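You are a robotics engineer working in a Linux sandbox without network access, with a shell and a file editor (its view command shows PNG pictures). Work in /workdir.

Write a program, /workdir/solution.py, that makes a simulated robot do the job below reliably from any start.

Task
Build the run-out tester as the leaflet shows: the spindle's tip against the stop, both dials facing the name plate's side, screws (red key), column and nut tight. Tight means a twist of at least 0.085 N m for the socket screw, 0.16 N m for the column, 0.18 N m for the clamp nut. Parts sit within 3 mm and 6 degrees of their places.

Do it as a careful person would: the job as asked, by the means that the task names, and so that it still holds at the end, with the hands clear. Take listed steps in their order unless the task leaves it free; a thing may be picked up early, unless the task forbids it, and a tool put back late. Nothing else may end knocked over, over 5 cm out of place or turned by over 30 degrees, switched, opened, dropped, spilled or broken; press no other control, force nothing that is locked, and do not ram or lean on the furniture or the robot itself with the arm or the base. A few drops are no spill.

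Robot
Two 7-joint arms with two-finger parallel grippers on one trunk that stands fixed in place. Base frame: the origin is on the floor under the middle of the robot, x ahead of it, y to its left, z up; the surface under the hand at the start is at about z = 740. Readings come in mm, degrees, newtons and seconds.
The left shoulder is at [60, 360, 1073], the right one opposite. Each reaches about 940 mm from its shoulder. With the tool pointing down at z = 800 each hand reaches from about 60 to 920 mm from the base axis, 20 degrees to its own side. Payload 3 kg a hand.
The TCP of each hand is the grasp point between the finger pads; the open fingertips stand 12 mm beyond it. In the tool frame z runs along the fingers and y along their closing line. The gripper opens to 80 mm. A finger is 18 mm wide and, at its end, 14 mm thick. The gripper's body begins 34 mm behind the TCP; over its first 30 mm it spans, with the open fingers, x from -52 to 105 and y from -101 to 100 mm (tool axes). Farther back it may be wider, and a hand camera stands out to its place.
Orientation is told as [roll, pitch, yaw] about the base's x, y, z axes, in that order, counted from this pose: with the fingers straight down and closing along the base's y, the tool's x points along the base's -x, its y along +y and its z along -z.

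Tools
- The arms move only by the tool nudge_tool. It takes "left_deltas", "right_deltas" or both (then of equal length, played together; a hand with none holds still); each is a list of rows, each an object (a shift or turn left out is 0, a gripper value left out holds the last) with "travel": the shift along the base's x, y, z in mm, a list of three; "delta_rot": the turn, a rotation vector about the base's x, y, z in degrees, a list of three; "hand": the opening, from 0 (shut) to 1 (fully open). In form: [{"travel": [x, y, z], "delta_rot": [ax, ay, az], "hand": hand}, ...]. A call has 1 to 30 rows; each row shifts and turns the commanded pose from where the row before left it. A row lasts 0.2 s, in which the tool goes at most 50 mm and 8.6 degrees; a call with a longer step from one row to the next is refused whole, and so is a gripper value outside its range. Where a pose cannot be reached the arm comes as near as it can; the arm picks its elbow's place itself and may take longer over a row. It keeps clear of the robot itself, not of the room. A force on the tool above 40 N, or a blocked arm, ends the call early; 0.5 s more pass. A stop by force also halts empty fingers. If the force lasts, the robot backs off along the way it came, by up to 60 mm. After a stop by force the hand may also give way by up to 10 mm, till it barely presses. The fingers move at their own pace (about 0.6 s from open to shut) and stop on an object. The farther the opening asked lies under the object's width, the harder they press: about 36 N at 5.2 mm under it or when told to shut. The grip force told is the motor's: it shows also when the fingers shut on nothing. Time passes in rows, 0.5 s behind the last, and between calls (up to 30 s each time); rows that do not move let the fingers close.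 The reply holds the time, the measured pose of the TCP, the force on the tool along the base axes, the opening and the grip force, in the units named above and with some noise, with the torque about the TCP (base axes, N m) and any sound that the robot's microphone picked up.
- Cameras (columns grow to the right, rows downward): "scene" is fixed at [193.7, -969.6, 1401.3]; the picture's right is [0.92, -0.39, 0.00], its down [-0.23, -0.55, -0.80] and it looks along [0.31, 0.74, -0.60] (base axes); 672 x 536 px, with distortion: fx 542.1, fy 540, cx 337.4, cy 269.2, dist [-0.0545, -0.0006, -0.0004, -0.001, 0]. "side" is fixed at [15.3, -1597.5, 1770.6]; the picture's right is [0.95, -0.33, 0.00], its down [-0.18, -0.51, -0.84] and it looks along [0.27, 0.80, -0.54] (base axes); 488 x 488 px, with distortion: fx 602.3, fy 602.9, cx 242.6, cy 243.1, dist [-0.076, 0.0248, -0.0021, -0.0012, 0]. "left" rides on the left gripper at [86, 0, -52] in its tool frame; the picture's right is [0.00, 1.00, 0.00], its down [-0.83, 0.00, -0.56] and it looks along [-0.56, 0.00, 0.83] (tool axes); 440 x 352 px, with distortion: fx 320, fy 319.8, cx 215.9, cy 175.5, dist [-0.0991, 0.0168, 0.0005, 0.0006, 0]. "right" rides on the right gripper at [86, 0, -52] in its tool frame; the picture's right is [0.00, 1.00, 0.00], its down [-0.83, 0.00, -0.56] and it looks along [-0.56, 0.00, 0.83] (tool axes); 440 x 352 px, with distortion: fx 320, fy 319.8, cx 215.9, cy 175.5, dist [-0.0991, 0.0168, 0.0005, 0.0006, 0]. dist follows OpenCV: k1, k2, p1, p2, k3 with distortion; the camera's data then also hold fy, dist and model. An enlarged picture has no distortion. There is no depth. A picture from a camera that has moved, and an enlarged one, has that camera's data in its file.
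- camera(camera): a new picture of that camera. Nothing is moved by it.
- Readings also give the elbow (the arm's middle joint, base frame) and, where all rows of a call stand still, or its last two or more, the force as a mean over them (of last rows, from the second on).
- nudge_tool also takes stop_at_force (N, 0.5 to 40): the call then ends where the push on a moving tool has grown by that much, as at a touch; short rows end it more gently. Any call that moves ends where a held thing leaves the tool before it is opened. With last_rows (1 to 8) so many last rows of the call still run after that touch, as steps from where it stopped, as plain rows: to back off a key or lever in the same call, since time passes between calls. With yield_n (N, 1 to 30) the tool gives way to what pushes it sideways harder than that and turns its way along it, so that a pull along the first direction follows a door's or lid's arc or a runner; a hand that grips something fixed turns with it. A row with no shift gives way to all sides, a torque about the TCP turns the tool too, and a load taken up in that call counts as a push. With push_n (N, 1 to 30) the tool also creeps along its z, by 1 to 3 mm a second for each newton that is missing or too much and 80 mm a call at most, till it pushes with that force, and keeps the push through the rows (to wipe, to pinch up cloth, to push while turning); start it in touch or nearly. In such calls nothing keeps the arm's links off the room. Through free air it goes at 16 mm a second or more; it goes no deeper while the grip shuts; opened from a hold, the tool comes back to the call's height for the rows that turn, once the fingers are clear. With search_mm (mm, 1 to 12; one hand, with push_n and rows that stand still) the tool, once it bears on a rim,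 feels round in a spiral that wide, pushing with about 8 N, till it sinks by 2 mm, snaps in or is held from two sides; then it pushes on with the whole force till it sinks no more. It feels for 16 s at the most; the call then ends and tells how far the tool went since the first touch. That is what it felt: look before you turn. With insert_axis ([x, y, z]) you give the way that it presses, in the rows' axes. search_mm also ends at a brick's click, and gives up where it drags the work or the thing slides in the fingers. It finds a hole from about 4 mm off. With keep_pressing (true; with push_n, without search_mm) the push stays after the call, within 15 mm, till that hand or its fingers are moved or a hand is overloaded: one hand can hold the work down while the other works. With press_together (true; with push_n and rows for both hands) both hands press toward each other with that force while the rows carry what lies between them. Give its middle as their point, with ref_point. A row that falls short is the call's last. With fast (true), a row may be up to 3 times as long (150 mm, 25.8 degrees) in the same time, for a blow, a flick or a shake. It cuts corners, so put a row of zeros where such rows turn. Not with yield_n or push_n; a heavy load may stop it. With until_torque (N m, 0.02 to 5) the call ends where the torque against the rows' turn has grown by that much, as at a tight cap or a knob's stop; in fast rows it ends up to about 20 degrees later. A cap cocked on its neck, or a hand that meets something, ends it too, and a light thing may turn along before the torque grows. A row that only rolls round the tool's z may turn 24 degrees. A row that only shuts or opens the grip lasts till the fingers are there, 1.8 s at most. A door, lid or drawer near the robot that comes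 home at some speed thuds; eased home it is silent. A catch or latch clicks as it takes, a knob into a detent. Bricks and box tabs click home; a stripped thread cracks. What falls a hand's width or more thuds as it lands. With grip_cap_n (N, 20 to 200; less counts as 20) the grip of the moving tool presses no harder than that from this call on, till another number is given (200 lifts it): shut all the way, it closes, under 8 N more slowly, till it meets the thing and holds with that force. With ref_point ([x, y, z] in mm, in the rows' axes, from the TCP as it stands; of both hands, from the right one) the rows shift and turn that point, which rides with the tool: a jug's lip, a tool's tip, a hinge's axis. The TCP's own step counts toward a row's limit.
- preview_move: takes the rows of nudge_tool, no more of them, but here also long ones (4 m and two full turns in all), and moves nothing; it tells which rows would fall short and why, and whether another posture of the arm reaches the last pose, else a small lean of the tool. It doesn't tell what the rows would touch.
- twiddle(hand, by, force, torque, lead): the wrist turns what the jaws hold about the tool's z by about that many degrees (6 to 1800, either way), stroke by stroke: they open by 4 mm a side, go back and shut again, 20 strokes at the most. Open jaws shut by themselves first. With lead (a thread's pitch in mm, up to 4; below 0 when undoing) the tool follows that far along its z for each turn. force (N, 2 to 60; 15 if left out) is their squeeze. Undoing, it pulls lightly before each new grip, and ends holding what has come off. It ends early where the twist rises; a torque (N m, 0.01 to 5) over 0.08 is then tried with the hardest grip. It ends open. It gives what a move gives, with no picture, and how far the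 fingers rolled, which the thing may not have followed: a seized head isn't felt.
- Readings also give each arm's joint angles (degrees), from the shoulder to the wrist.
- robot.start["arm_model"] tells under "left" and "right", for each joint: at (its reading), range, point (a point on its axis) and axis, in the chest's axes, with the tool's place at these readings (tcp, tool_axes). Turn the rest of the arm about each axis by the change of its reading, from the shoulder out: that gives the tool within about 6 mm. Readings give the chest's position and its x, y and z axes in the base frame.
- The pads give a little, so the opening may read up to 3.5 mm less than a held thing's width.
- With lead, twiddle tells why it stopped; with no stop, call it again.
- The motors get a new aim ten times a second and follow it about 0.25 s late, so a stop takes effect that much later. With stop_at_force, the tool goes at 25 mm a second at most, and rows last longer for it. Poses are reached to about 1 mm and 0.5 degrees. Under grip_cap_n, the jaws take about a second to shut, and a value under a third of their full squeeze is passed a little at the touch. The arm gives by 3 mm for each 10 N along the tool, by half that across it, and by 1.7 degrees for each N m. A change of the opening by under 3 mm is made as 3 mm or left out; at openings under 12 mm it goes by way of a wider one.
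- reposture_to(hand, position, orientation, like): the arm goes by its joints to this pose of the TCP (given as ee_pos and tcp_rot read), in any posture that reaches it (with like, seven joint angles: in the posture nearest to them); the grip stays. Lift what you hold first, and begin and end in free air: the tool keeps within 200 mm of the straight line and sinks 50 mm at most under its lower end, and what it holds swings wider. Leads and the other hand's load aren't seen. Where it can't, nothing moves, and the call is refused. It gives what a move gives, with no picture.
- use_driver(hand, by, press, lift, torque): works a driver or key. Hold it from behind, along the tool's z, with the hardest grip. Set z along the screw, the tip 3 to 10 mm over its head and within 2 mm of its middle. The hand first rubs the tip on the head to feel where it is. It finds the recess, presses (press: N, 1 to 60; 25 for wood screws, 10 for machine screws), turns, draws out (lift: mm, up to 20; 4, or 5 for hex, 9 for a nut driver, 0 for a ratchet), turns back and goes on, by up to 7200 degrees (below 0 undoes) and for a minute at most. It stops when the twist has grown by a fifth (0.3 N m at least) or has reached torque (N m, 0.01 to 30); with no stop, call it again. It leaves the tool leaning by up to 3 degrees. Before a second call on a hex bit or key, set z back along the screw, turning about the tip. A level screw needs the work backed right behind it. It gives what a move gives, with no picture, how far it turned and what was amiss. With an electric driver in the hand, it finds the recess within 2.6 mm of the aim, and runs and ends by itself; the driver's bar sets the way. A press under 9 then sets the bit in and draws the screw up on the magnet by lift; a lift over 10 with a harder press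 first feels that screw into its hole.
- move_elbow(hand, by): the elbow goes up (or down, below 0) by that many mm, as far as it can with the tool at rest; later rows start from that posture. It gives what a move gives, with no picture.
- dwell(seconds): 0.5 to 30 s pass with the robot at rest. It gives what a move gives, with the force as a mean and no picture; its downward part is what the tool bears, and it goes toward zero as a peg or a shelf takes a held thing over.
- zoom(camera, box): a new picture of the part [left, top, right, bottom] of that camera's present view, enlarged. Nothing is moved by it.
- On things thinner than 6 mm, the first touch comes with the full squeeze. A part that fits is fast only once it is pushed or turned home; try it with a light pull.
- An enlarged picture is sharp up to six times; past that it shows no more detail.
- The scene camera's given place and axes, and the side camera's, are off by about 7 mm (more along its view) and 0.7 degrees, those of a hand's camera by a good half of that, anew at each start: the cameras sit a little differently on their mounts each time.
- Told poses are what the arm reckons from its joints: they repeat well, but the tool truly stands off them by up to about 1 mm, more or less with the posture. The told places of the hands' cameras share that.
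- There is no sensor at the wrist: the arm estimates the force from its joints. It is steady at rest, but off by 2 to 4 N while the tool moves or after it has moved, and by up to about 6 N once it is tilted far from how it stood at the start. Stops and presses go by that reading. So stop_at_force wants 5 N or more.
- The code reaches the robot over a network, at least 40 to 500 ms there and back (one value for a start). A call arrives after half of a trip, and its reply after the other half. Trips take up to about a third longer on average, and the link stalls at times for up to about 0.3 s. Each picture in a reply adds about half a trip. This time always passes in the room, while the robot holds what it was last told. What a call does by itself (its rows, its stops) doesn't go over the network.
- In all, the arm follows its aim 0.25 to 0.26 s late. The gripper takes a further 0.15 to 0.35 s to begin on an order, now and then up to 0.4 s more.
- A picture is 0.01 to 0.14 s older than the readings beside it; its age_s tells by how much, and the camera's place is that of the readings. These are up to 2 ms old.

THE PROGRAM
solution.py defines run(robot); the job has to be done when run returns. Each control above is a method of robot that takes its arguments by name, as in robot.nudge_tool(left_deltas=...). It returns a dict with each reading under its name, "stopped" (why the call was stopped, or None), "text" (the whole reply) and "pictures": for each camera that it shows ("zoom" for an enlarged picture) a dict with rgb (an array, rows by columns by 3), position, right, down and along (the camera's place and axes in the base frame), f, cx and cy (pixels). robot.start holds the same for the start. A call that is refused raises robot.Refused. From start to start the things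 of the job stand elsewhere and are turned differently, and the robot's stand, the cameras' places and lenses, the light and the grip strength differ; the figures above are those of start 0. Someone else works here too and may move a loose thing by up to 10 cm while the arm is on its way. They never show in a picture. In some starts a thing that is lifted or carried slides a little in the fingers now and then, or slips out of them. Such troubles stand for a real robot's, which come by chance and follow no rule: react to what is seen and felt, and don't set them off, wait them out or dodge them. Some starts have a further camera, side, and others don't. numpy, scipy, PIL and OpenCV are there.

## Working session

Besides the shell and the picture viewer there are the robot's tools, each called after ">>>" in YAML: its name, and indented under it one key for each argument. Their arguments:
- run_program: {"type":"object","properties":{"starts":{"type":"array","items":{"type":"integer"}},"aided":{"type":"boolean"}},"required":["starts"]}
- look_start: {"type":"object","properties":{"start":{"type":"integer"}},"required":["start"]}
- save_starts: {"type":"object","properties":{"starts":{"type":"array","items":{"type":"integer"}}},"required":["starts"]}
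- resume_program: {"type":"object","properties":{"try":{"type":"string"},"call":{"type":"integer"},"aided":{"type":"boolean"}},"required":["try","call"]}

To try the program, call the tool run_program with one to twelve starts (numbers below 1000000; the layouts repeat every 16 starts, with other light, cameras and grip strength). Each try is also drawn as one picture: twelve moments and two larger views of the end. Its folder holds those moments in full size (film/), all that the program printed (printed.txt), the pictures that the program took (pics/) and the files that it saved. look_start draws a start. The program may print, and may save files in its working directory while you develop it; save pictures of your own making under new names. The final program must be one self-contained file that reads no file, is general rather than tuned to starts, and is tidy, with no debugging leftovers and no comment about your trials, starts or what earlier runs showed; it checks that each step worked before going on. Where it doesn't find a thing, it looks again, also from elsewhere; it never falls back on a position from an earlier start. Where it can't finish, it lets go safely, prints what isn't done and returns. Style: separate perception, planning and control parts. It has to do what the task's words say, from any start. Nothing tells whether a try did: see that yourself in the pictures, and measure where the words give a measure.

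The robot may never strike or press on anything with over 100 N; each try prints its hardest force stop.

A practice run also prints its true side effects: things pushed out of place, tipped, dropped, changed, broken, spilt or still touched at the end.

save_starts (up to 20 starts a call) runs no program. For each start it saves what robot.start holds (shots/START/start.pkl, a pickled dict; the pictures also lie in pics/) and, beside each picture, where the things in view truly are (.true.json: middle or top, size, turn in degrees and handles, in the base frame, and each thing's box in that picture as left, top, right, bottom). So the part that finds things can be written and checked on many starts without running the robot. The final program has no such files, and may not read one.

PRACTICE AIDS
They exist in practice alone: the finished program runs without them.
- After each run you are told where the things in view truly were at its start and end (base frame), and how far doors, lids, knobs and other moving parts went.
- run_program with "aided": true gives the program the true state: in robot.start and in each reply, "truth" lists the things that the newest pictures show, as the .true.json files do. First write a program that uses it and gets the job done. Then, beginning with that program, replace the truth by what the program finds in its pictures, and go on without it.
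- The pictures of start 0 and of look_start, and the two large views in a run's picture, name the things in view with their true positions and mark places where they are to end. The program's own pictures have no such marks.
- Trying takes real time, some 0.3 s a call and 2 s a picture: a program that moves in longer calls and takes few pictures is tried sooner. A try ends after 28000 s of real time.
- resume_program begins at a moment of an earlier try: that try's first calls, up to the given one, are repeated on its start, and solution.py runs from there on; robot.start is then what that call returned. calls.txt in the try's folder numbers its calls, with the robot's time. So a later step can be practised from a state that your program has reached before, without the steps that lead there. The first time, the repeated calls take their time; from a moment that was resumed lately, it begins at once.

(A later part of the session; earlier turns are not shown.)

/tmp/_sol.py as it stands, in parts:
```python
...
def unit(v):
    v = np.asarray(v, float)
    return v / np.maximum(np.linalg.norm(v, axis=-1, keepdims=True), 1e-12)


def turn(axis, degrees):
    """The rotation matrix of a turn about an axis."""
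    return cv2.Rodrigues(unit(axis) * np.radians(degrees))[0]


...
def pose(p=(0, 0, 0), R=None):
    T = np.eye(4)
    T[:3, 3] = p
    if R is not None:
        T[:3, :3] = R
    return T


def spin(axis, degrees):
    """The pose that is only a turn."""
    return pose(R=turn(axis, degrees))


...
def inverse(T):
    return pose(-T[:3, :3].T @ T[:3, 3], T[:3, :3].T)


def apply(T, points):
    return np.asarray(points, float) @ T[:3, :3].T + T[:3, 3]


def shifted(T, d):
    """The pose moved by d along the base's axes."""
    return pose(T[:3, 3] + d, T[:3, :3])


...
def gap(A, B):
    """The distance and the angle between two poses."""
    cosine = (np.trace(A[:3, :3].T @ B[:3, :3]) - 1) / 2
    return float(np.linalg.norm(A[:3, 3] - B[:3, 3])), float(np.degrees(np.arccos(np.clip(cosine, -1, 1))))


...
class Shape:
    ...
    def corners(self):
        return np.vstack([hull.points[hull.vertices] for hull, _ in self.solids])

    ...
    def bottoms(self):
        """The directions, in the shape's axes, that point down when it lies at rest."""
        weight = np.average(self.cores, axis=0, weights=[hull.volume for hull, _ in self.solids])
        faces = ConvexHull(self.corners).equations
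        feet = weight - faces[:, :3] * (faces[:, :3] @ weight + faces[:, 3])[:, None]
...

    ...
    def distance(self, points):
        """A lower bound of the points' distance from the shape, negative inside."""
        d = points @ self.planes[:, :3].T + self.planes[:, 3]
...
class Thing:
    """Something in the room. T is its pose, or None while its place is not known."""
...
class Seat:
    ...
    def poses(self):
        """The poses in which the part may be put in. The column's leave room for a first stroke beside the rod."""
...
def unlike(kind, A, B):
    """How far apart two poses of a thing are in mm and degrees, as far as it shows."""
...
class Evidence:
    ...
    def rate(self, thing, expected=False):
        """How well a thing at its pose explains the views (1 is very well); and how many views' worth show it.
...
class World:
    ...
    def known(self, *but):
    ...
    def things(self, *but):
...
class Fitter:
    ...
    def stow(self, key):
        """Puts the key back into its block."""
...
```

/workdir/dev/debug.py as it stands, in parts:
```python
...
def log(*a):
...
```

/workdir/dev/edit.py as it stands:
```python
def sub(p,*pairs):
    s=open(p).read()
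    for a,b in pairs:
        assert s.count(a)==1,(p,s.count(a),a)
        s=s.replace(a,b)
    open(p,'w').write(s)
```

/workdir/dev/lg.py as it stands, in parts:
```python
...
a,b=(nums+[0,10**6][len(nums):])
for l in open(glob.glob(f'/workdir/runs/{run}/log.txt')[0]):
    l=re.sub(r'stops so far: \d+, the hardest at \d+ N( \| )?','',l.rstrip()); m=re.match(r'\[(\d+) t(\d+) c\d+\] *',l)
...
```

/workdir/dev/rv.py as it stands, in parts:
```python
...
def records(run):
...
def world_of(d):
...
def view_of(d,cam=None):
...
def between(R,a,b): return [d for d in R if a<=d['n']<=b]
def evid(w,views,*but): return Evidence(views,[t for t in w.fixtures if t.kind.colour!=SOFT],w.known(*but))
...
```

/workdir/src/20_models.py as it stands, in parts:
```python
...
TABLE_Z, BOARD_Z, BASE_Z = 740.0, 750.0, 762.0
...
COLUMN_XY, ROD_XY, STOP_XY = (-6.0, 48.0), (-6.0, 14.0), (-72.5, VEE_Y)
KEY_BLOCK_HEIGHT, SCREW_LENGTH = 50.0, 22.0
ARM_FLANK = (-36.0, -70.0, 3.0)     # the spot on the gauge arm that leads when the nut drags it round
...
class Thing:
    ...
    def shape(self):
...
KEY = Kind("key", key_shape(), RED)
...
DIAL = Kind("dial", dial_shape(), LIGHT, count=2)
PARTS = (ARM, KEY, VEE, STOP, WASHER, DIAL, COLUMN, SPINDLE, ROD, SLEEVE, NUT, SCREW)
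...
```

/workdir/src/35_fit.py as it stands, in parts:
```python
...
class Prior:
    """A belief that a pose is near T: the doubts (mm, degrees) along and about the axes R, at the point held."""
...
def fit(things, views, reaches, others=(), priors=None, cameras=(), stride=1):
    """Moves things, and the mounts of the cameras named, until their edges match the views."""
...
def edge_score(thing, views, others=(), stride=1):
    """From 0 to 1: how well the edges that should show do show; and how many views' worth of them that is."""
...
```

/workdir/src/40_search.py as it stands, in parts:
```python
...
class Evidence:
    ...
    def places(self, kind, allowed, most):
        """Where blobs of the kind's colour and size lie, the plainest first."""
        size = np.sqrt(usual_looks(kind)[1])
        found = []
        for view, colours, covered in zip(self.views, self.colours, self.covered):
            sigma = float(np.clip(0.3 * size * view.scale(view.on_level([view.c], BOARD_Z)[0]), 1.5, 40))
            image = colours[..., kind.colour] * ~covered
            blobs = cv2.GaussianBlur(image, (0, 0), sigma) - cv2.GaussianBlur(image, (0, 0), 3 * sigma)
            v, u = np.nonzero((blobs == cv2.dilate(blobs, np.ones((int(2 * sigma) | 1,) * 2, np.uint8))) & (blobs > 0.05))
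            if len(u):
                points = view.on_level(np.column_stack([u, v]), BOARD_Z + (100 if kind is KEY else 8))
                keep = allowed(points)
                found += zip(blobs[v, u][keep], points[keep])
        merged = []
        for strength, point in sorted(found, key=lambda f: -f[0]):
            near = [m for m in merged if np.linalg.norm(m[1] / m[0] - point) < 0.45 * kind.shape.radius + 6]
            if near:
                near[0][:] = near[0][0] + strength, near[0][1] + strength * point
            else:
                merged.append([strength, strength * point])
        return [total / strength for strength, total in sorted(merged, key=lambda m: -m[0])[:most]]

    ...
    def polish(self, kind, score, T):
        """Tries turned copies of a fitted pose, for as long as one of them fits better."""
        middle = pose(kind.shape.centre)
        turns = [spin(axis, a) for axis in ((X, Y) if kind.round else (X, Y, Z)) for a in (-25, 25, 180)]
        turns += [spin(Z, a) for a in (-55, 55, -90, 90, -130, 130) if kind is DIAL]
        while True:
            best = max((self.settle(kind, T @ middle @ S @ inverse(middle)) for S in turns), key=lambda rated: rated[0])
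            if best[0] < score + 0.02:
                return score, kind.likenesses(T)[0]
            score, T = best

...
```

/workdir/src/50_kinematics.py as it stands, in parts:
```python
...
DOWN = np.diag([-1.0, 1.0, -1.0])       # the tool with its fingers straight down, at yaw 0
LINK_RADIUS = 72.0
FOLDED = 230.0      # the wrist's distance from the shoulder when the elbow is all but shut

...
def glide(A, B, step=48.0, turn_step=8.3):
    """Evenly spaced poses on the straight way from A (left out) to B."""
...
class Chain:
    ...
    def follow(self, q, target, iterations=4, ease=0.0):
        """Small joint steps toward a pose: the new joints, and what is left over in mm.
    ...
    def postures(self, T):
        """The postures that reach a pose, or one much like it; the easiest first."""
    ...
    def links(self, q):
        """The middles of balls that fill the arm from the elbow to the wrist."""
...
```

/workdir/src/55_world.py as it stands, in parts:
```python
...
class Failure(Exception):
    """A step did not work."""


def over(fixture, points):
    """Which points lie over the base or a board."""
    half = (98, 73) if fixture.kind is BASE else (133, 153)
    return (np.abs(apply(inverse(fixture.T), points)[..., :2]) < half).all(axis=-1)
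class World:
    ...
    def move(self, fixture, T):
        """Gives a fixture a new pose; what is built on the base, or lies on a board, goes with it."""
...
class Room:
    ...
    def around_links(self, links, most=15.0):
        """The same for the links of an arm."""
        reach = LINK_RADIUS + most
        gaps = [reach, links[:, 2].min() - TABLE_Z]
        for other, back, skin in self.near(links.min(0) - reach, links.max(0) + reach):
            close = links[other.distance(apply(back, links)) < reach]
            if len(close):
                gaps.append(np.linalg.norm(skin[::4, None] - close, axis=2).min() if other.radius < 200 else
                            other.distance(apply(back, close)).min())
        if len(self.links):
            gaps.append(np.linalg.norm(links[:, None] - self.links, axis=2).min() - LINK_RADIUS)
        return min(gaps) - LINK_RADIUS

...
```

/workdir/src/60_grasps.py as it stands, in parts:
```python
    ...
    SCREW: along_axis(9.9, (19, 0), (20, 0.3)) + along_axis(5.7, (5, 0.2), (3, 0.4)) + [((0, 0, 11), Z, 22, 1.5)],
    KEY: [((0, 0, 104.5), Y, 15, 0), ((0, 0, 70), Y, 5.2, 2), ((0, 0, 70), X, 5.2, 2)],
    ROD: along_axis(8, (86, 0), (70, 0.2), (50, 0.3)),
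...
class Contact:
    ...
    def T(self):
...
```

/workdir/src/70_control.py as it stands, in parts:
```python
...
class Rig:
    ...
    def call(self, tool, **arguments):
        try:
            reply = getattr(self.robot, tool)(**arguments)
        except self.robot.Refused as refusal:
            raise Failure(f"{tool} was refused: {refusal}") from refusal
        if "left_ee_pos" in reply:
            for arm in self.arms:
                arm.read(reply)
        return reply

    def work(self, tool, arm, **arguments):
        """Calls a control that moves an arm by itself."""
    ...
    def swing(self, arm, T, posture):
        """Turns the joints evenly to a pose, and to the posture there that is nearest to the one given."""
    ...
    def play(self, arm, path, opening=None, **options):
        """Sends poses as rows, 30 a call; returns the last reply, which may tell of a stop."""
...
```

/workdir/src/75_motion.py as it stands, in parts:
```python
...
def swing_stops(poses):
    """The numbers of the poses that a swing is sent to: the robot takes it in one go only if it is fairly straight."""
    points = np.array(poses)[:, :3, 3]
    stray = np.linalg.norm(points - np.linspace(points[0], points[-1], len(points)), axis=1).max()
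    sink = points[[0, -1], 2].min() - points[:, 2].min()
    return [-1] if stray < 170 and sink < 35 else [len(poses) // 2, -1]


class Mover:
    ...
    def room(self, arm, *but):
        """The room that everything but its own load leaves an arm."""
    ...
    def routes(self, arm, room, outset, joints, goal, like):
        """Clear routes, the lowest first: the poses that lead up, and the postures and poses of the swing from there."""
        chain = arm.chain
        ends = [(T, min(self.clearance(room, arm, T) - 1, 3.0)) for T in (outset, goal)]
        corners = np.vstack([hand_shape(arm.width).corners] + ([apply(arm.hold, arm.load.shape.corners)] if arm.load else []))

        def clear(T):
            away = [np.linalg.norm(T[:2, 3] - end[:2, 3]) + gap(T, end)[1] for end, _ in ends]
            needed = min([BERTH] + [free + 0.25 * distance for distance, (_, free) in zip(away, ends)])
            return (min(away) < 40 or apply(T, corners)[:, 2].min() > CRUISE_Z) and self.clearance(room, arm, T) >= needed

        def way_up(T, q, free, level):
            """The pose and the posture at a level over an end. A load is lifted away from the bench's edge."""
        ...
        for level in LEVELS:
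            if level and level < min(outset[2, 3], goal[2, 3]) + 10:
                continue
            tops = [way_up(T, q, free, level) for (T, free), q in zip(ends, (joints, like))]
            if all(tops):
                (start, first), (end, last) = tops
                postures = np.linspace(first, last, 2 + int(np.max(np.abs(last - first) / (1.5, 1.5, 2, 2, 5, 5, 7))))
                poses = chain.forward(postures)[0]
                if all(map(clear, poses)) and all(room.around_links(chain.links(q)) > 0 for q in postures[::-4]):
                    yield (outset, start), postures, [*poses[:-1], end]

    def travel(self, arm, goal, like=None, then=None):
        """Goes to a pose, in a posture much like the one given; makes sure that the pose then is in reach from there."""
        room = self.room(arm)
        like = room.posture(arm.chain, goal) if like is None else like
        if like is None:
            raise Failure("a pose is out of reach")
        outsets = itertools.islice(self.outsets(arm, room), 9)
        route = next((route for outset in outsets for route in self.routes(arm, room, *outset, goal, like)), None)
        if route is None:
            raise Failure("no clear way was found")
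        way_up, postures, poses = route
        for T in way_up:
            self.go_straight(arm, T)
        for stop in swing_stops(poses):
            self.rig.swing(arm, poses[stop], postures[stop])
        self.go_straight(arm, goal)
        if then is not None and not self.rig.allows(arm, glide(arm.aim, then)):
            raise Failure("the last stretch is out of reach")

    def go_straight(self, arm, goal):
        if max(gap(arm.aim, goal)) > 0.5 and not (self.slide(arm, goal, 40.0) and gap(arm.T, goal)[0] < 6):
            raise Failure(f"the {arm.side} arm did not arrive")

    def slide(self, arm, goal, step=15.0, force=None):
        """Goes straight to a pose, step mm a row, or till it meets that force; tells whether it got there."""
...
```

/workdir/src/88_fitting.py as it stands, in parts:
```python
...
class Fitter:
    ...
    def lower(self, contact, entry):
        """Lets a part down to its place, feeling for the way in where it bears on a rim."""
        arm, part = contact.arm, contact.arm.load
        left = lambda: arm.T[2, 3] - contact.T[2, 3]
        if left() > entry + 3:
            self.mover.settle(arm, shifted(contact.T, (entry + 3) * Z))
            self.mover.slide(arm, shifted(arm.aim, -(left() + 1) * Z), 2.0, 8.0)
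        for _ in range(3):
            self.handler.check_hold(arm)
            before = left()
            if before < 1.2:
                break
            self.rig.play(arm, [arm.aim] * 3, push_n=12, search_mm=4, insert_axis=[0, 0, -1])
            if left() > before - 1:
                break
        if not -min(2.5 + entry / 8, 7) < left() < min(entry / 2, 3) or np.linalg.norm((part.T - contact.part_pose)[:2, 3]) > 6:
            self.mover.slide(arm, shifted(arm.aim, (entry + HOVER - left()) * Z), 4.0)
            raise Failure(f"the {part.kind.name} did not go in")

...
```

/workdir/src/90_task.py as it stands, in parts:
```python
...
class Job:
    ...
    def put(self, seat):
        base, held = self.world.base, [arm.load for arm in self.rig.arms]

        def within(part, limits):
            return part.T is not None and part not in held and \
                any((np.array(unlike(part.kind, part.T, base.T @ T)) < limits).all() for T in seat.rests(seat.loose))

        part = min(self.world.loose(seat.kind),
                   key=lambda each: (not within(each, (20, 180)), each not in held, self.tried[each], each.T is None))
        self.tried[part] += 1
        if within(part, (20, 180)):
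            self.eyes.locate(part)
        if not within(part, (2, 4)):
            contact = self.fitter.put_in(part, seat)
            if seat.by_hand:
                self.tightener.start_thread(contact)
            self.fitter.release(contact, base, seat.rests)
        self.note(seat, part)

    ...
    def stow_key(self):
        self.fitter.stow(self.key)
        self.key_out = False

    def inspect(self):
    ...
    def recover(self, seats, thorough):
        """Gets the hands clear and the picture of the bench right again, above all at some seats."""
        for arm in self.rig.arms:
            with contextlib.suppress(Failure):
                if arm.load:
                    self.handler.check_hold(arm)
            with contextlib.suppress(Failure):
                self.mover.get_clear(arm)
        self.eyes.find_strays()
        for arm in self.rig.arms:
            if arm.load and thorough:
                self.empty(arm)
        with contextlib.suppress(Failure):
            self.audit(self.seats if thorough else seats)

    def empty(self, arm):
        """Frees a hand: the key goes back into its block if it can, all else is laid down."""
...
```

```bash
cd /workdir && python - <<'E'
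import sys; sys.path.insert(0,'dev')
from edit import sub
sub('src/55_world.py',
('''    """A step did not work."""
''','''    """A step did not work."""


class Refusal(Failure):
    """The robot would not make a move."""
'''),
('''        """The same for the links of an arm."""
        reach = LINK_RADIUS + most
        gaps = [reach, links[:, 2].min() - TABLE_Z]''','''        """The same for the links of an arm, which also have to keep off the trunk."""
        reach = LINK_RADIUS + most
        gaps = [reach, links[:, 2].min() - TABLE_Z, np.hypot(*links.T[:2]).min() - TRUNK_RADIUS]'''))
sub('src/50_kinematics.py',('LINK_RADIUS = 72.0\n','LINK_RADIUS, TRUNK_RADIUS = 72.0, 103.0\n'))
sub('src/70_control.py',('raise Failure(f"{tool} was refused','raise Refusal(f"{tool} was refused'))
sub('src/75_motion.py',
('''    return [-1] if stray < 170 and sink < 35 else [len(poses) // 2, -1]''','''    return [len(poses) - 1] if stray < 170 and sink < 35 else [len(poses) // 2, len(poses) - 1]'''),
('''        chain = arm.chain
        ends =''','''        chain = arm.chain
        link_room = min(room.around_links(chain.links(joints)) - 1, 0)
        ends ='''),
('room.around_links(chain.links(q)) > 0 for q','room.around_links(chain.links(q)) > link_room for q'),
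('''        for stop in swing_stops(poses):
            self.rig.swing(arm, poses[stop], postures[stop])
''','''        for first, stop in itertools.pairwise([0] + swing_stops(poses)):
            try:
                self.rig.swing(arm, poses[stop], postures[stop])
            except Refusal:
                self.follow(arm, poses[first + 1:stop + 1])
'''),
('''    def go_straight(self, arm, goal):
        if max(gap(arm.aim, goal)) > 0.5 and not (self.slide(arm, goal, 40.0) and gap(arm.T, goal)[0] < 6):
            raise Failure(f"the {arm.side} arm did not arrive")
''','''    def follow(self, arm, poses):
        """Goes through some poses in straight stretches."""
        path = [T for A, B in itertools.pairwise([arm.aim, *poses]) for T in glide(A, B, 40.0)]
        if self.rig.play(arm, path)["stopped"] or gap(arm.T, poses[-1])[0] > 6:
            raise Failure(f"the {arm.side} arm did not arrive")

    def go_straight(self, arm, goal):
        if max(gap(arm.aim, goal)) > 0.5:
            self.follow(arm, [goal])
'''))
sub('src/40_search.py',
('BOARD_Z + (100 if kind is KEY else 8))','BOARD_Z + 8)'),
('''        middle = pose(kind.shape.centre)
''','''        middle = pose(KEY_HANDLE * Z if kind is KEY else kind.shape.centre)
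'''),
('''if kind is DIAL]
''','''if kind is DIAL]
        turns += [spin(X, a) for a in range(15, 360, 15) if kind is KEY]
'''))
sub('src/20_models.py',('KEY_BLOCK_HEIGHT, SCREW_LENGTH = 50.0, 22.0','KEY_BLOCK_HEIGHT, KEY_HANDLE, SCREW_LENGTH = 50.0, 104.5, 22.0'))
sub('src/60_grasps.py',('((0, 0, 104.5), Y, 15, 0)','((0, 0, KEY_HANDLE), Y, 15, 0)'))
sub('src/90_task.py',
('''        self.fitter.stow(self.key)
        self.key_out = False
''','''        """The tester does not depend on this, so after a second try the key is left lying."""
        self.tried[KEY] += 1
        self.key_out = self.tried[KEY] < 2
        self.fitter.stow(self.key)
        self.key_out = False
'''))
E
python --version; cat > /tmp/t.py <<'E'
import sys; sys.path.insert(0,'/workdir/dev')
from rv import *
for k in PARTS:
    sh=k.shape; w=np.average(sh.cores,axis=0,weights=[h.volume for h,_ in sh.solids])
    out=[]
    for b in np.unique(sh.bottoms.round(2),axis=0):
        b=unit(b); h=(sh.corners-w)@b; foot=sh.corners[h>h.max()-0.4]; span=np.linalg.norm(foot-w-np.outer((foot-w)@b,b),axis=1).max()
        if not k.round or abs(b[2])>.9: out.append(f'{b.round(1).tolist()} h{h.max():.0f} r{span:.0f}')
    print(k.name,out[:10])
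E
python /tmp/t.py; for s in 70 72; do echo == $s; cat runs/032_start$s/printed.txt | cut -c1-150 | head -20; done
```

```text
Python 3.13.15
gauge arm ['[-1.0, 0.2, -0.0] h30 r50', '[-0.0, -1.0, 0.0] h40 r36', '[-0.0, -0.0, -1.0] h6 r58', '[-0.0, -0.0, 1.0] h6 r58', '[0.0, 1.0, 0.0] h56 r17', '[1.0, 0.2, 0.0] h30 r50']
key ['[-1.0, 0.0, -0.3] h30 r92', '[-0.9, 0.0, 0.4] h35 r4', '[0.0, -1.0, -0.0] h8 r97', '[-0.0, -0.4, 0.9] h15 r29', '[-0.0, -0.0, -1.0] h97 r3', '[0.0, 0.0, 1.0] h15 r29', '[-0.0, 0.4, 0.9] h15 r29', '[-0.0, 1.0, -0.0] h8 r97', '[0.9, 0.0, 0.4] h35 r4', '[1.0, -0.0, -0.3] h30 r92']
vee block ['[-1.0, 0.0, -0.0] h7 r37', '[0.0, -0.7, 0.7] h19 r28', '[0.0, 0.0, -1.0] h17 r33', '[0.0, 0.0, 1.0] h17 r22', '[-0.0, 1.0, -0.0] h21 r19', '[1.0, 0.0, 0.0] h7 r37']
end stop ['[-0.0, 0.0, -1.0] h34 r3', '[0.0, -0.0, 1.0] h18 r5']
washer ['[0.0, 0.0, -1.0] h4 r13', '[-0.0, 0.0, 1.0] h4 r13']
dial ['[-1.0, 0.1, -0.2] h19 r14', '[-1.0, 0.1, 0.2] h21 r14', '[-0.8, 0.1, 0.6] h22 r13', '[0.0, -1.0, 0.0] h11 r23', '[-0.0, -0.0, 1.0] h31 r4', '[-0.0, 1.0, -0.0] h8 r22', '[0.8, 0.1, 0.6] h22 r13', '[1.0, 0.1, -0.2] h19 r14', '[1.0, 0.1, 0.2] h21 r14']
column ['[0.0, -0.0, -1.0] h50 r4', '[0.0, 0.0, 1.0] h57 r3']
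spindle ['[-0.0, 0.0, -1.0] h68 r3', '[-0.0, -0.0, 1.0] h72 r5']
guide rod ['[0.0, 0.0, -1.0] h50 r3', '[-0.0, -0.0, 1.0] h50 r3']
sleeve ['[0.0, 0.0, -1.0] h25 r13', '[0.0, -0.0, 1.0] h25 r13']
clamp nut ['[-0.0, -0.0, -1.0] h11 r10', '[-0.0, 0.0, 1.0] h9 r16']
socket screw ['[0.0, -0.0, -1.0] h13 r2', '[-0.0, 0.0, 1.0] h9 r4']
== 70
Could not put in the socket screw: the socket screw was missed.
Could not tighten the socket screw: the key did not go in.
Could not put the key back: the key did not go in.
Could not put in the end stop: the end stop did not go in.
Could not put in the end stop: the end stop did not go in.
Could not put in the column: the column is not where it was.
Could not put in the dial: the base is not where it was.
Could not put in the dial: the base is not where it was.
Could not put in the dial: the dial is not where it was.
Could not put in the dial: the dial is not where it was.
Could not put in the dial: the dial is not where it was.
Could not put in the dial: the dial is not where it was.
Could not put in the dial: the base is not where it was.
Could not put in the dial: the base is not where it was.
Not done: put in the dial; check the finished tester.
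== 72
Could not put in the column: the column is not where it was.
Could not put in the column: the column is not where it was.
Could not put in the gauge arm: the right arm did not arrive (stopped (right hand): the held thing left the tool; the commanded pose is now the measur
The run-out tester is built.
```

```bash
cd /workdir && grep -n "=====" runs/032_start70/log.txt | cut -c1-80 | tr '\n' ';' | cut -c1-2200; echo; python dev/lg.py 032_start70 470 575 | grep -v "refit\|reposture_to" | cut -c1-230 | head -60
```

```text
1:[0 t0 c1] ===== survey  0min;10:[37 t58 c52] ===== put vee block 3min;24:[68 t133 c53] ===== put vee block 6min;36:[99 t180 c54] ===== put socket screw 7min;52:[137 t235 c63] ===== put socket screw 9min;69:[182 t309 c71] ===== put socket screw 12min;92:[248 t400 c86] ===== finish socket screw 15min;120:[304 t625 c88] ===== finish socket screw 26min;131:[327 t738 c89] ===== finish socket screw 31min;168:[414 t1107 c93] ===== stow_key  49min;177:[426 t1155 c93] ===== stow_key  51min;182:[437 t1168 c93] ===== put guide rod 52min;194:[464 t1194 c95] ===== put end stop 52min;208:[489 t1237 c96] ===== put end stop 54min;219:[516 t1271 c98] ===== put end stop 58min;233:[544 t1301 c98] ===== put spindle 59min;246:[575 t1331 c100] ===== finish spindle 60min;249:[585 t1350 c101] ===== put column 60min;259:[609 t1390 c111] ===== put column 62min;271:[641 t1439 c112] ===== finish column 64min;297:[735 t1605 c113] ===== put sleeve 70min;309:[762 t1643 c117] ===== put gauge arm 72min;320:[789 t1677 c119] ===== put washer 73min;333:[820 t1712 c120] ===== put clamp nut 74min;346:[848 t1747 c122] ===== finish clamp nut 76min;379:[976 t2001 c126] ===== put dial 102min;393:[1009 t2050 c132] ===== put dial 105min;403:[1038 t2096 c135] ===== put dial 107min;420:[1088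 t2181 c156] ===== put dial 110min;427:[1101 t2213 c171] ===== put dial 111min;438:[1118 t2238 c179] ===== put dial 112min;445:[1130 t2265 c191] ===== put dial 112min;456:[1149 t2300 c203] ===== put dial 114min;486:[1239 t2489 c271] ===== put dial 120min;

473 sight 1.23 [-0.7 0.1 0.7] 0.4
476 gripped w 11.9 missed [ 0.2 0. -0.2] F [ 0.3 -1.3 -0.7]
478 in_hand 0.61 [-0.0, -0.0, 0.3] [ 0. -0.7 0. ]
484 in_hand 0.61 [-0.3, 0.0, 0.3] [ 0. -0.2 0. ]
487 l 10 {'force': 8.0} F [0.8, -0.6, -1.6] Tz -0.13 w 11.9 z 805.7 yaw 5 :: stopped in row 7 : FORCE;
488 l 3 {'push_n': 12, 'search_mm': 4} F [-2.8, -4.1, 7.8] Tz -0.05 w 11.8 z 789.8 yaw 5 :: the left tool went since the first touch: [-0.5, 0.6, -2.6]
489 ! lower the end stop did not go in
489 ! put the end stop did not go in
489 ===== put end stop 54min
493 in_hand 0.54 [-4.2, -0.1, -0.5] [0.6 2.2 0. ]
499 in_hand 0.54 [0.7, 0.2, -0.2] [-0.4 0.1 -0. ]
502 l 9 {'force': 8.0} F [-0.4, -0.5, -1.1] Tz 0.08 w 11.8 z 803.2 yaw 170 :: stopped in row 7 : FORCE;
503 l 3 {'push_n': 12, 'search_mm': 4} F [-1.0, -2.0, -0.1] Tz 0.04 w 11.8 z 789.6 yaw 170 :: the left tool went since the first touch: [-3.5, 1.4, -13.7] | stopped in ro
504 ! lower the end stop did not go in
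504 ! put the end stop did not go in
516 shows guide rod True 0.63
516 ===== put end stop 58min
521 confirm end stop True 0.83 None [627.1, 136.3, 767.5] z[-0.0, -0.0, 1.0] yaw172
521 plan end stop 0.0 l w12 o24 lean0 c0.0 G[0.0, 0.0, 44.0] | l w12 o24 lean0 c0.0 G[0.0, 0.0, 44.0]
525 sight 1.18 [-0.9 -0.9 1.4] 0.5
528 gripped w 12.0 missed [ 0.2 -0. 0.3] F [ 1.4 -1.1 -1. ]
530 in_hand 0.60 [-0.2, -0.0, 0.3] [-0. -0.7 -0. ]
536 in_hand 0.65 [-0.5, -0.1, 0.2] [ 0. -0. 0.]
539 l 9 {'force': 8.0} F [-0.2, -1.1, 0.4] Tz 0.09 w 12.0 z 806.0 yaw 5 :: stopped in row 6 : FORCE;
540 l 3 {'push_n': 12, 'search_mm': 4} F [-0.3, -1.1, 1.5] Tz 0.03 w 12.0 z 792.5 yaw 5 :: the left tool went since the first touch: [1.1, -0.2, -13.6] | stopped in row 3
540 lowered [ 1.9 -0.4 -1.2] [-0.2 -0.8 0. ] F [-0.3 -1.1 1.5]
544 shows end stop True 0.64
544 ===== put spindle 59min
549 confirm spindle True 0.98 None [623.2, 334.9, 770.2] z[0.12, -0.99, 0.02] yaw7
549 plan spindle 1.2 l w12 o24 lean1 c0.0 G[3.0, 0.0, 127.0] | l w12 o24 lean0 c0.0 G[3.0, 0.0, 127.0]
553 sight 0.77 [-0.3 0.6 0.6] 1.1
556 gripped w 11.0 missed [-0.1 -0.6 -0.3] F [-1. 0.9 -1.2]
558 in_hand 0.56 [-0.1, 0.0, 0.8] [-0. -5. 0.1]
564 in_hand 0.55 [0.5, -0.1, -1.1] [ 0. 5.5 -0.3]
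568 in_hand 0.55 [0.6, -0.1, -0.2] [0. 0.3 0.1]
571 lowered [0.1 0.1 0.9] [-0.2 0.1 0.1] F [-1.1 0.1 0.8]
575 shows spindle True 0.51
575 ===== finish spindle 60min
575 pusher ('left', '[477.2, 9.7, 799.9] z[0.0, -0.0, -1.0] yaw-175')
```

```bash
cd /workdir && python - <<'E'
import sys; sys.path.insert(0,'dev')
from edit import sub
sub('src/88_fitting.py',('if not -min(2.5 + entry / 8, 7) < left()','if not -8 < left()'))
sub('src/90_task.py',('''        base, held = self.world.base, [arm.load for arm in self.rig.arms]
''','''        for arm in self.rig.arms:
            if arm.load is self.key:
                self.empty(arm)
        base, held = self.world.base, [arm.load for arm in self.rig.arms]
'''))
E
python dev/lg.py 032_start70 976 1300 | grep -v "reposture_to" | grep -v "refit.*\[0. 0. 0.\] \[0. 0. 0.\]" | cut -c1-190 | head -90
```

```text
976 ===== put dial 102min
982 confirm dial True 0.86 None [360.9, -259.4, 761.1] z[0.96, 0.24, 0.16] yaw107
982 plan dial 5.8 r w41 o53 lean46 c1.3 G[2.0, 3.0, 5.0] | r w41 o53 lean38 c2.9 G[2.0, 3.0, 5.0]
986 sight 1.14 [-0.4 -0.4 -0.2] 0.2
989 gripped w 40.7 missed [-0.3 0.1 0.9] F [-1.6 1.8 5. ]
991 in_hand 0.50 [1.4, 0.1, 0.8] [-0.4 -0.7 0.2]
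998 in_hand 0.43 [0.5, -0.4, 2.8] [-5.1 -1.7 0.6]
998 refit base 0.30 [-0.4 -1.8 0.1] [-0.04 0.05 0.35]
998 offset [-0.49 1.66 -0. ]
1002 in_hand 0.54 [0.2, -0.3, -0.2] [-0.2 0.2 0.3]
1002 ! refit the base is not where it was
1002 ! put the base is not where it was
1009 refit base 0.53 [0.1 1.4 0. ] [-0.16 -0.15 0.11]
1009 find_again base [561.7, -4.5, 762.3] z[-0.0, 0.0, 1.0] yaw-175
1009 ===== put dial 105min
1015 in_hand 0.50 [-0.7, -0.2, 0.1] [-0.3 2. 0.3]
1015 ! refit the base is not where it was
1015 ! put the base is not where it was
1023 refit base 0.52 [ 0.1 1.5 -0.4] [-0.14 -0.19 0.1 ]
1023 find_again base [561.6, -4.6, 762.3] z[-0.0, 0.0, 1.0] yaw-175
1035 refit base 0.47 [-1.3 -0.1 0.1] [ 0.15 0.16 -0.05]
1035 shows end stop True 0.65
1038 refit base 0.37 [ 0.7 -1.3 -0.6] [-0.04 -0.02 -0.04]
1038 shows spindle True 0.45
1038 ===== put dial 107min
1049 confirm dial True 0.83 None [466.1, -104.6, 749.1] z[0.85, -0.53, -0.0] yaw-122
1049 plan dial 10.1 r w8 o12 lean15 c4.3 G[2.0, -7.0, -42.0] | l w18 o30 lean0 c0.0 G[0.0, 0.0, 12.0] | HO lean52 [420. -90. 860.]
1054 sight 0.84 [ 0.2 0.3 -0.6] 0.4
1057 gripped w 7.2 missed [-1. -0.2 0.4] F [1. 1.4 2.4]
1059 in_hand 0.27 [0.0, 0.0, -0.0] [0. 0. 0.]
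1064 in_hand 0.25 [0.0, 0.0, -0.0] [0. 0. 0.]
1067 sight 0.98 [ 0. 0.1 -1. ] 1.0
1070 gripped w 18.0 missed [ 0.2 0.4 -0. ] F [ 1. 0.9 -3.3]
1075 in_hand 0.49 [0.1, 0.1, -0.3] [ 0.2 -0.3 0.1]
1081 in_hand 0.52 [-0.1, 0.1, 0.0] [ 0.2 -0.4 -0.2]
1081 refit base 0.58 [0.6 1.1 1. ] [-0.02 -0.14 0.13]
1081 offset [-0.72 -0.12 -0. ]
1084 lowered [0.2 0.1 0.6] [ 0.1 -0.2 -0.2] F [-0.9 -0.3 1.1]
1088 shows dial True 0.62
1088 ===== put dial 110min
1096 confirm dial True 0.51 None [685.9, -301.7, 755.6] z[-0.03, -0.97, 0.22] yaw105
1096 plan dial None
1096 aside dial 5.5 r w49 o61 lean0 c0.0 G[8.0, 7.0, 7.0] | r w49 o61 lean0 c0.0 G[8.0, 7.0, 7.0]
1101 ! sight the dial is not where it was
1101 ! put the dial is not where it was
1101 ===== put dial 111min
1103 refit gauge 0.48 [-2.6 1.4 0.2] [-0.03 -0.06 -0.31]
1106 confirm dial True 0.60 None [685.7, -301.9, 755.6] z[-0.02, -0.97, 0.22] yaw105
1106 plan dial None
1106 aside dial 5.5 r w49 o61 lean0 c0.0 G[8.0, 7.0, 7.0] | r w49 o61 lean0 c0.0 G[8.0, 7.0, 7.0]
1111 ! sight the dial is not where it was
1111 ! put the dial is not where it was
1115 refit base 0.34 [-0.8 0.1 -1.1] [0.12 0.23 0.02]
1115 shows end stop True 0.66
1118 refit base 0.37 [ 0.3 -0.1 0. ] [ 0.02 -0.04 -0.07]
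1118 shows dial True 0.59
1118 ===== put dial 112min
1125 confirm dial True 0.51 None [685.5, -302.0, 757.1] z[-0.03, -0.97, 0.22] yaw105
1125 plan dial None
1125 aside dial 5.5 r w49 o61 lean0 c0.0 G[8.0, 7.0, 7.0] | r w49 o61 lean0 c0.0 G[8.0, 7.0, 7.0]
1130 ! sight the dial is not where it was
1130 ! put the dial is not where it was
1130 ===== put dial 112min
1137 confirm dial True 0.47 None [685.3, -302.2, 755.6] z[-0.03, -0.97, 0.22] yaw105
1137 plan dial None
1137 aside dial 5.5 r w49 o61 lean0 c0.0 G[8.0, 7.0, 7.0] | r w49 o61 lean0 c0.0 G[8.0, 7.0, 7.0]
1142 ! sight the dial is not where it was
1142 ! put the dial is not where it was
1146 refit base 0.34 [-0.5 -0.1 -0. ] [-0.02 0.03 0.05]
1146 shows end stop True 0.66
1149 refit base 0.34 [ 0.6 0.1 -0.2] [ 0.01 -0.04 -0.02]
1149 shows dial True 0.59
1149 ===== put dial 114min
1156 confirm dial True 0.35 None [685.8, -302.0, 755.6] z[-0.03, -0.97, 0.22] yaw105
1169 confirm dial True 0.44 None [685.4, -302.0, 757.2] z[-0.03, -0.97, 0.22] yaw105
1174 confirm dial False 0.44 [ 310. -322. 758.] False
1179 confirm dial False 0.44 [ 471. -423. 758.] False
1186 confirm dial False 0.44 [ 730. -152. 758.] False
1199 confirm dial True 0.41 None [685.6, -301.7, 755.6] z[-0.03, -0.97, 0.22] yaw105
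1204 confirm dial False 0.41 [ 300. -310. 758.] False
1209 confirm dial False 0.41 [495. -78. 758.] False
1214 confirm dial False 0.41 [ 310. -212. 758.] False
1214 plan dial 11.5 r w41 o53 lean27 c2.8 G[6.0, -4.0, 5.0] | r w41 o53 lean50 c5.5 G[6.0, -4.0, 5.0]
1214 aside dial 6.6 r w41 o53 lean27 c2.8 G[6.0, -5.0, 5.0] | r w41 o53 lean27 c0.6 G[6.0, -5.0, 5.0]
1219 sight 0.30 [-0.5 -0.6 0.4] 2.4
1221 r 6 {'force': 10.0} F [-2.3, -1.7, 6.5] Tz 0.24 w 52.6 z 769.7 yaw -1 ::
1222 gripped w 40.9 missed [-0.2 -0.6 1.4] F [-0.5 0.7 6. ]
1224 in_hand 0.38 [0.6, 0.3, -0.1] [ 0.4 1.3 -0.1]
1230 in_hand 0.46 [-0.0, 0.1, 0.3] [0.7 1.1 0.2]
1230 ! refit the base is not where it was
```

```bash
cd /workdir && python dev/rv.py 032_start70:1001:1002 032_start70:1101:1101:dial:1 032_start70:609:609:column 032_start70:1101:1101:raw 032_start70:609:609:raw
```

```text
(no output)
```

View /tmp/m.png

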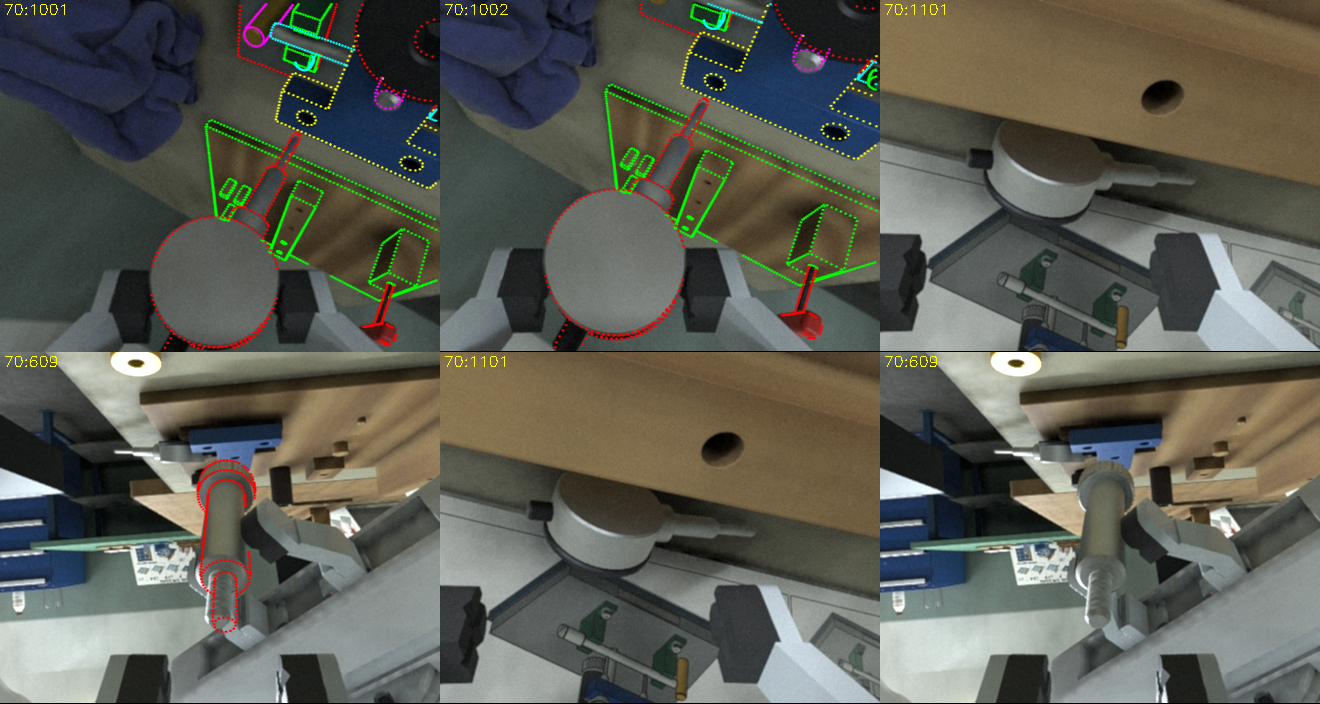

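```bash
cd /workdir && cat > /tmp/t.py <<'E'
import sys,re; sys.path.insert(0,'/workdir/dev')
from rv import *
rng=np.random.default_rng(0)
pos=[];neg=[]
for run in sys.argv[1:]:
    R={d['n']:d for d in records(run)}
    for l in open(f'runs/{run}/log.txt'):
        m=re.match(r'\[(\d+) .*\] (sight |  ! sight)',l)
        if not m or int(m[1]) not in R: continue
        d=R[int(m[1])]; w=world_of(d); v=view_of(d); T=d['hands'][d['side']=='right'][1]
        p=min(w.known(),key=lambda p:p.shape.distance(apply(inverse(p.T),[apply(T,47*Z)]))[0])
        def test(P):
            seen,others=Thing(p.kind,P),w.things(p)
            fit([seen],[v],(4,2.5,1.5,0.8),others,[Prior(P,(0.8,)*3,(1.2,)*3)])
            sc,sh=evid(w,[v],p).rate(seen,True); e,sh2=edge_score(seen,[v],others)
            return sc,e,sh,*unlike(p.kind,seen.T,P)
        r=test(p.T); pos.append(r)
        if '!' in m[2] or r[1]<0.33 or r[0]<0.4: print(run,m[1],p.kind.name,'VETO' if '!' in m[2] else '',np.round(r,2))
        r=test(shifted(p.T,rng.uniform(8,30)*turn(Z,rng.uniform(0,360))@X)); neg.append(r)
        if (r[0]>0.2 or r[1]>0.3) and r[3]<4 and r[4]<8: print('    neg',p.kind.name,np.round(r,2))
print(len(pos),np.percentile(np.array(pos)[:,1],[0,5,25,50]).round(2),np.percentile(np.array(neg)[:,1],[50,75,95,100]).round(2))
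for n in (1002,1015,1230):
    if '032_start70' in sys.argv:
        R=between(records('032_start70'),n-1,n); w=world_of(R[-1]); vs=[view_of(d) for d in R]; print(n,edge_score(w.base,vs,w.things(w.base)),[round(edge_score(w.base,[v],w.things(w.base))[1],2) for v in vs])
E
(python /tmp/t.py 032_start70 032_start72 032_start74 > /tmp/a.txt & python /tmp/t.py 032_start67 032_start69 032_start75 032_start77 > /tmp/b.txt; wait); cat /tmp/a.txt /tmp/b.txt; grep -n "def edge_score" -A22 src/35_fit.py
```

```text
    neg vee block [0.29 0.26 0.84 3.75 0.75]
    neg key [-0.23  0.31  0.7   0.34  1.07]
032_start70 609 column VETO [0.1  0.4  0.9  0.88 1.1 ]
    neg column [0.16 0.38 0.9  1.74 2.86]
032_start70 1101 dial VETO [0.2  0.5  0.91 0.84 2.26]
032_start70 1111 dial VETO [0.13 0.49 0.94 0.77 2.27]
032_start70 1130 dial VETO [0.15 0.49 0.95 0.33 2.26]
032_start70 1142 dial VETO [0.18 0.49 0.93 0.97 2.16]
032_start70 1219 dial  [0.3  0.5  0.87 0.89 2.41]
    neg key [-0.31  0.33  0.78  1.66  1.16]
    neg spindle [0.76 0.46 1.   1.63 0.92]
032_start72 536 column VETO [0.15 0.46 0.84 1.02 0.84]
032_start72 543 column VETO [0.08 0.45 0.84 0.92 1.11]
    neg sleeve [0.22 0.19 1.   2.25 0.78]
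    neg gauge arm [0.31 0.27 0.85 2.49 0.98]
    neg vee block [0.33 0.26 0.76 3.78 3.05]
032_start74 632 column  [0.3  0.49 0.82 1.02 0.61]
74 [0.4  0.47 0.55 0.62] [0.11 0.18 0.32 0.46]
1002 (np.float64(0.12352588939458994), np.float64(0.1361031518624642)) [np.float64(0.09), np.float64(0.05)]
1015 (np.float64(0.09479235860125751), np.float64(0.12893982808022925)) [np.float64(0.08), np.float64(0.05)]
1230 (np.float64(0.19827365914790043), np.float64(0.08681135225375626)) [np.float64(0.08), np.float64(0.01)]
    neg socket screw [0.12 0.35 0.44 1.37 1.58]
032_start67 524 key  [0.58 0.28 1.   1.09 1.69]
032_start67 1137 socket screw  [0.33 0.33 0.47 0.73 0.92]
032_start69 434 key  [0.55 0.29 1.   0.44 1.04]
032_start69 806 key VETO [0.04 0.15 1.   0.56 0.86]
    neg vee block [0.29 0.36 0.83 2.17 2.9 ]
032_start75 445 key  [0.57 0.3  1.   1.28 5.01]
032_start75 521 key  [0.66 0.32 1.   1.97 0.92]
    neg key [-0.14  0.42  0.51  1.36  1.02]
51 [0.15 0.3  0.47 0.57] [0.09 0.18 0.3  0.42]
117:def edge_score(thing, views, others=(), stride=1):
118-    """From 0 to 1: how well the edges that should show do show; and how many views' worth of them that is."""
119-    matches = [m for m in (Matches(view, thing, 1.2, others, stride) for view in views) if m.count >= 4]
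120-    shares = [m.share for m in matches]
121-    return sum(m.share * m.residuals(thing.T)[1].mean() for m in matches) / max(sum(shares), 1e-9), sum(shares)
```

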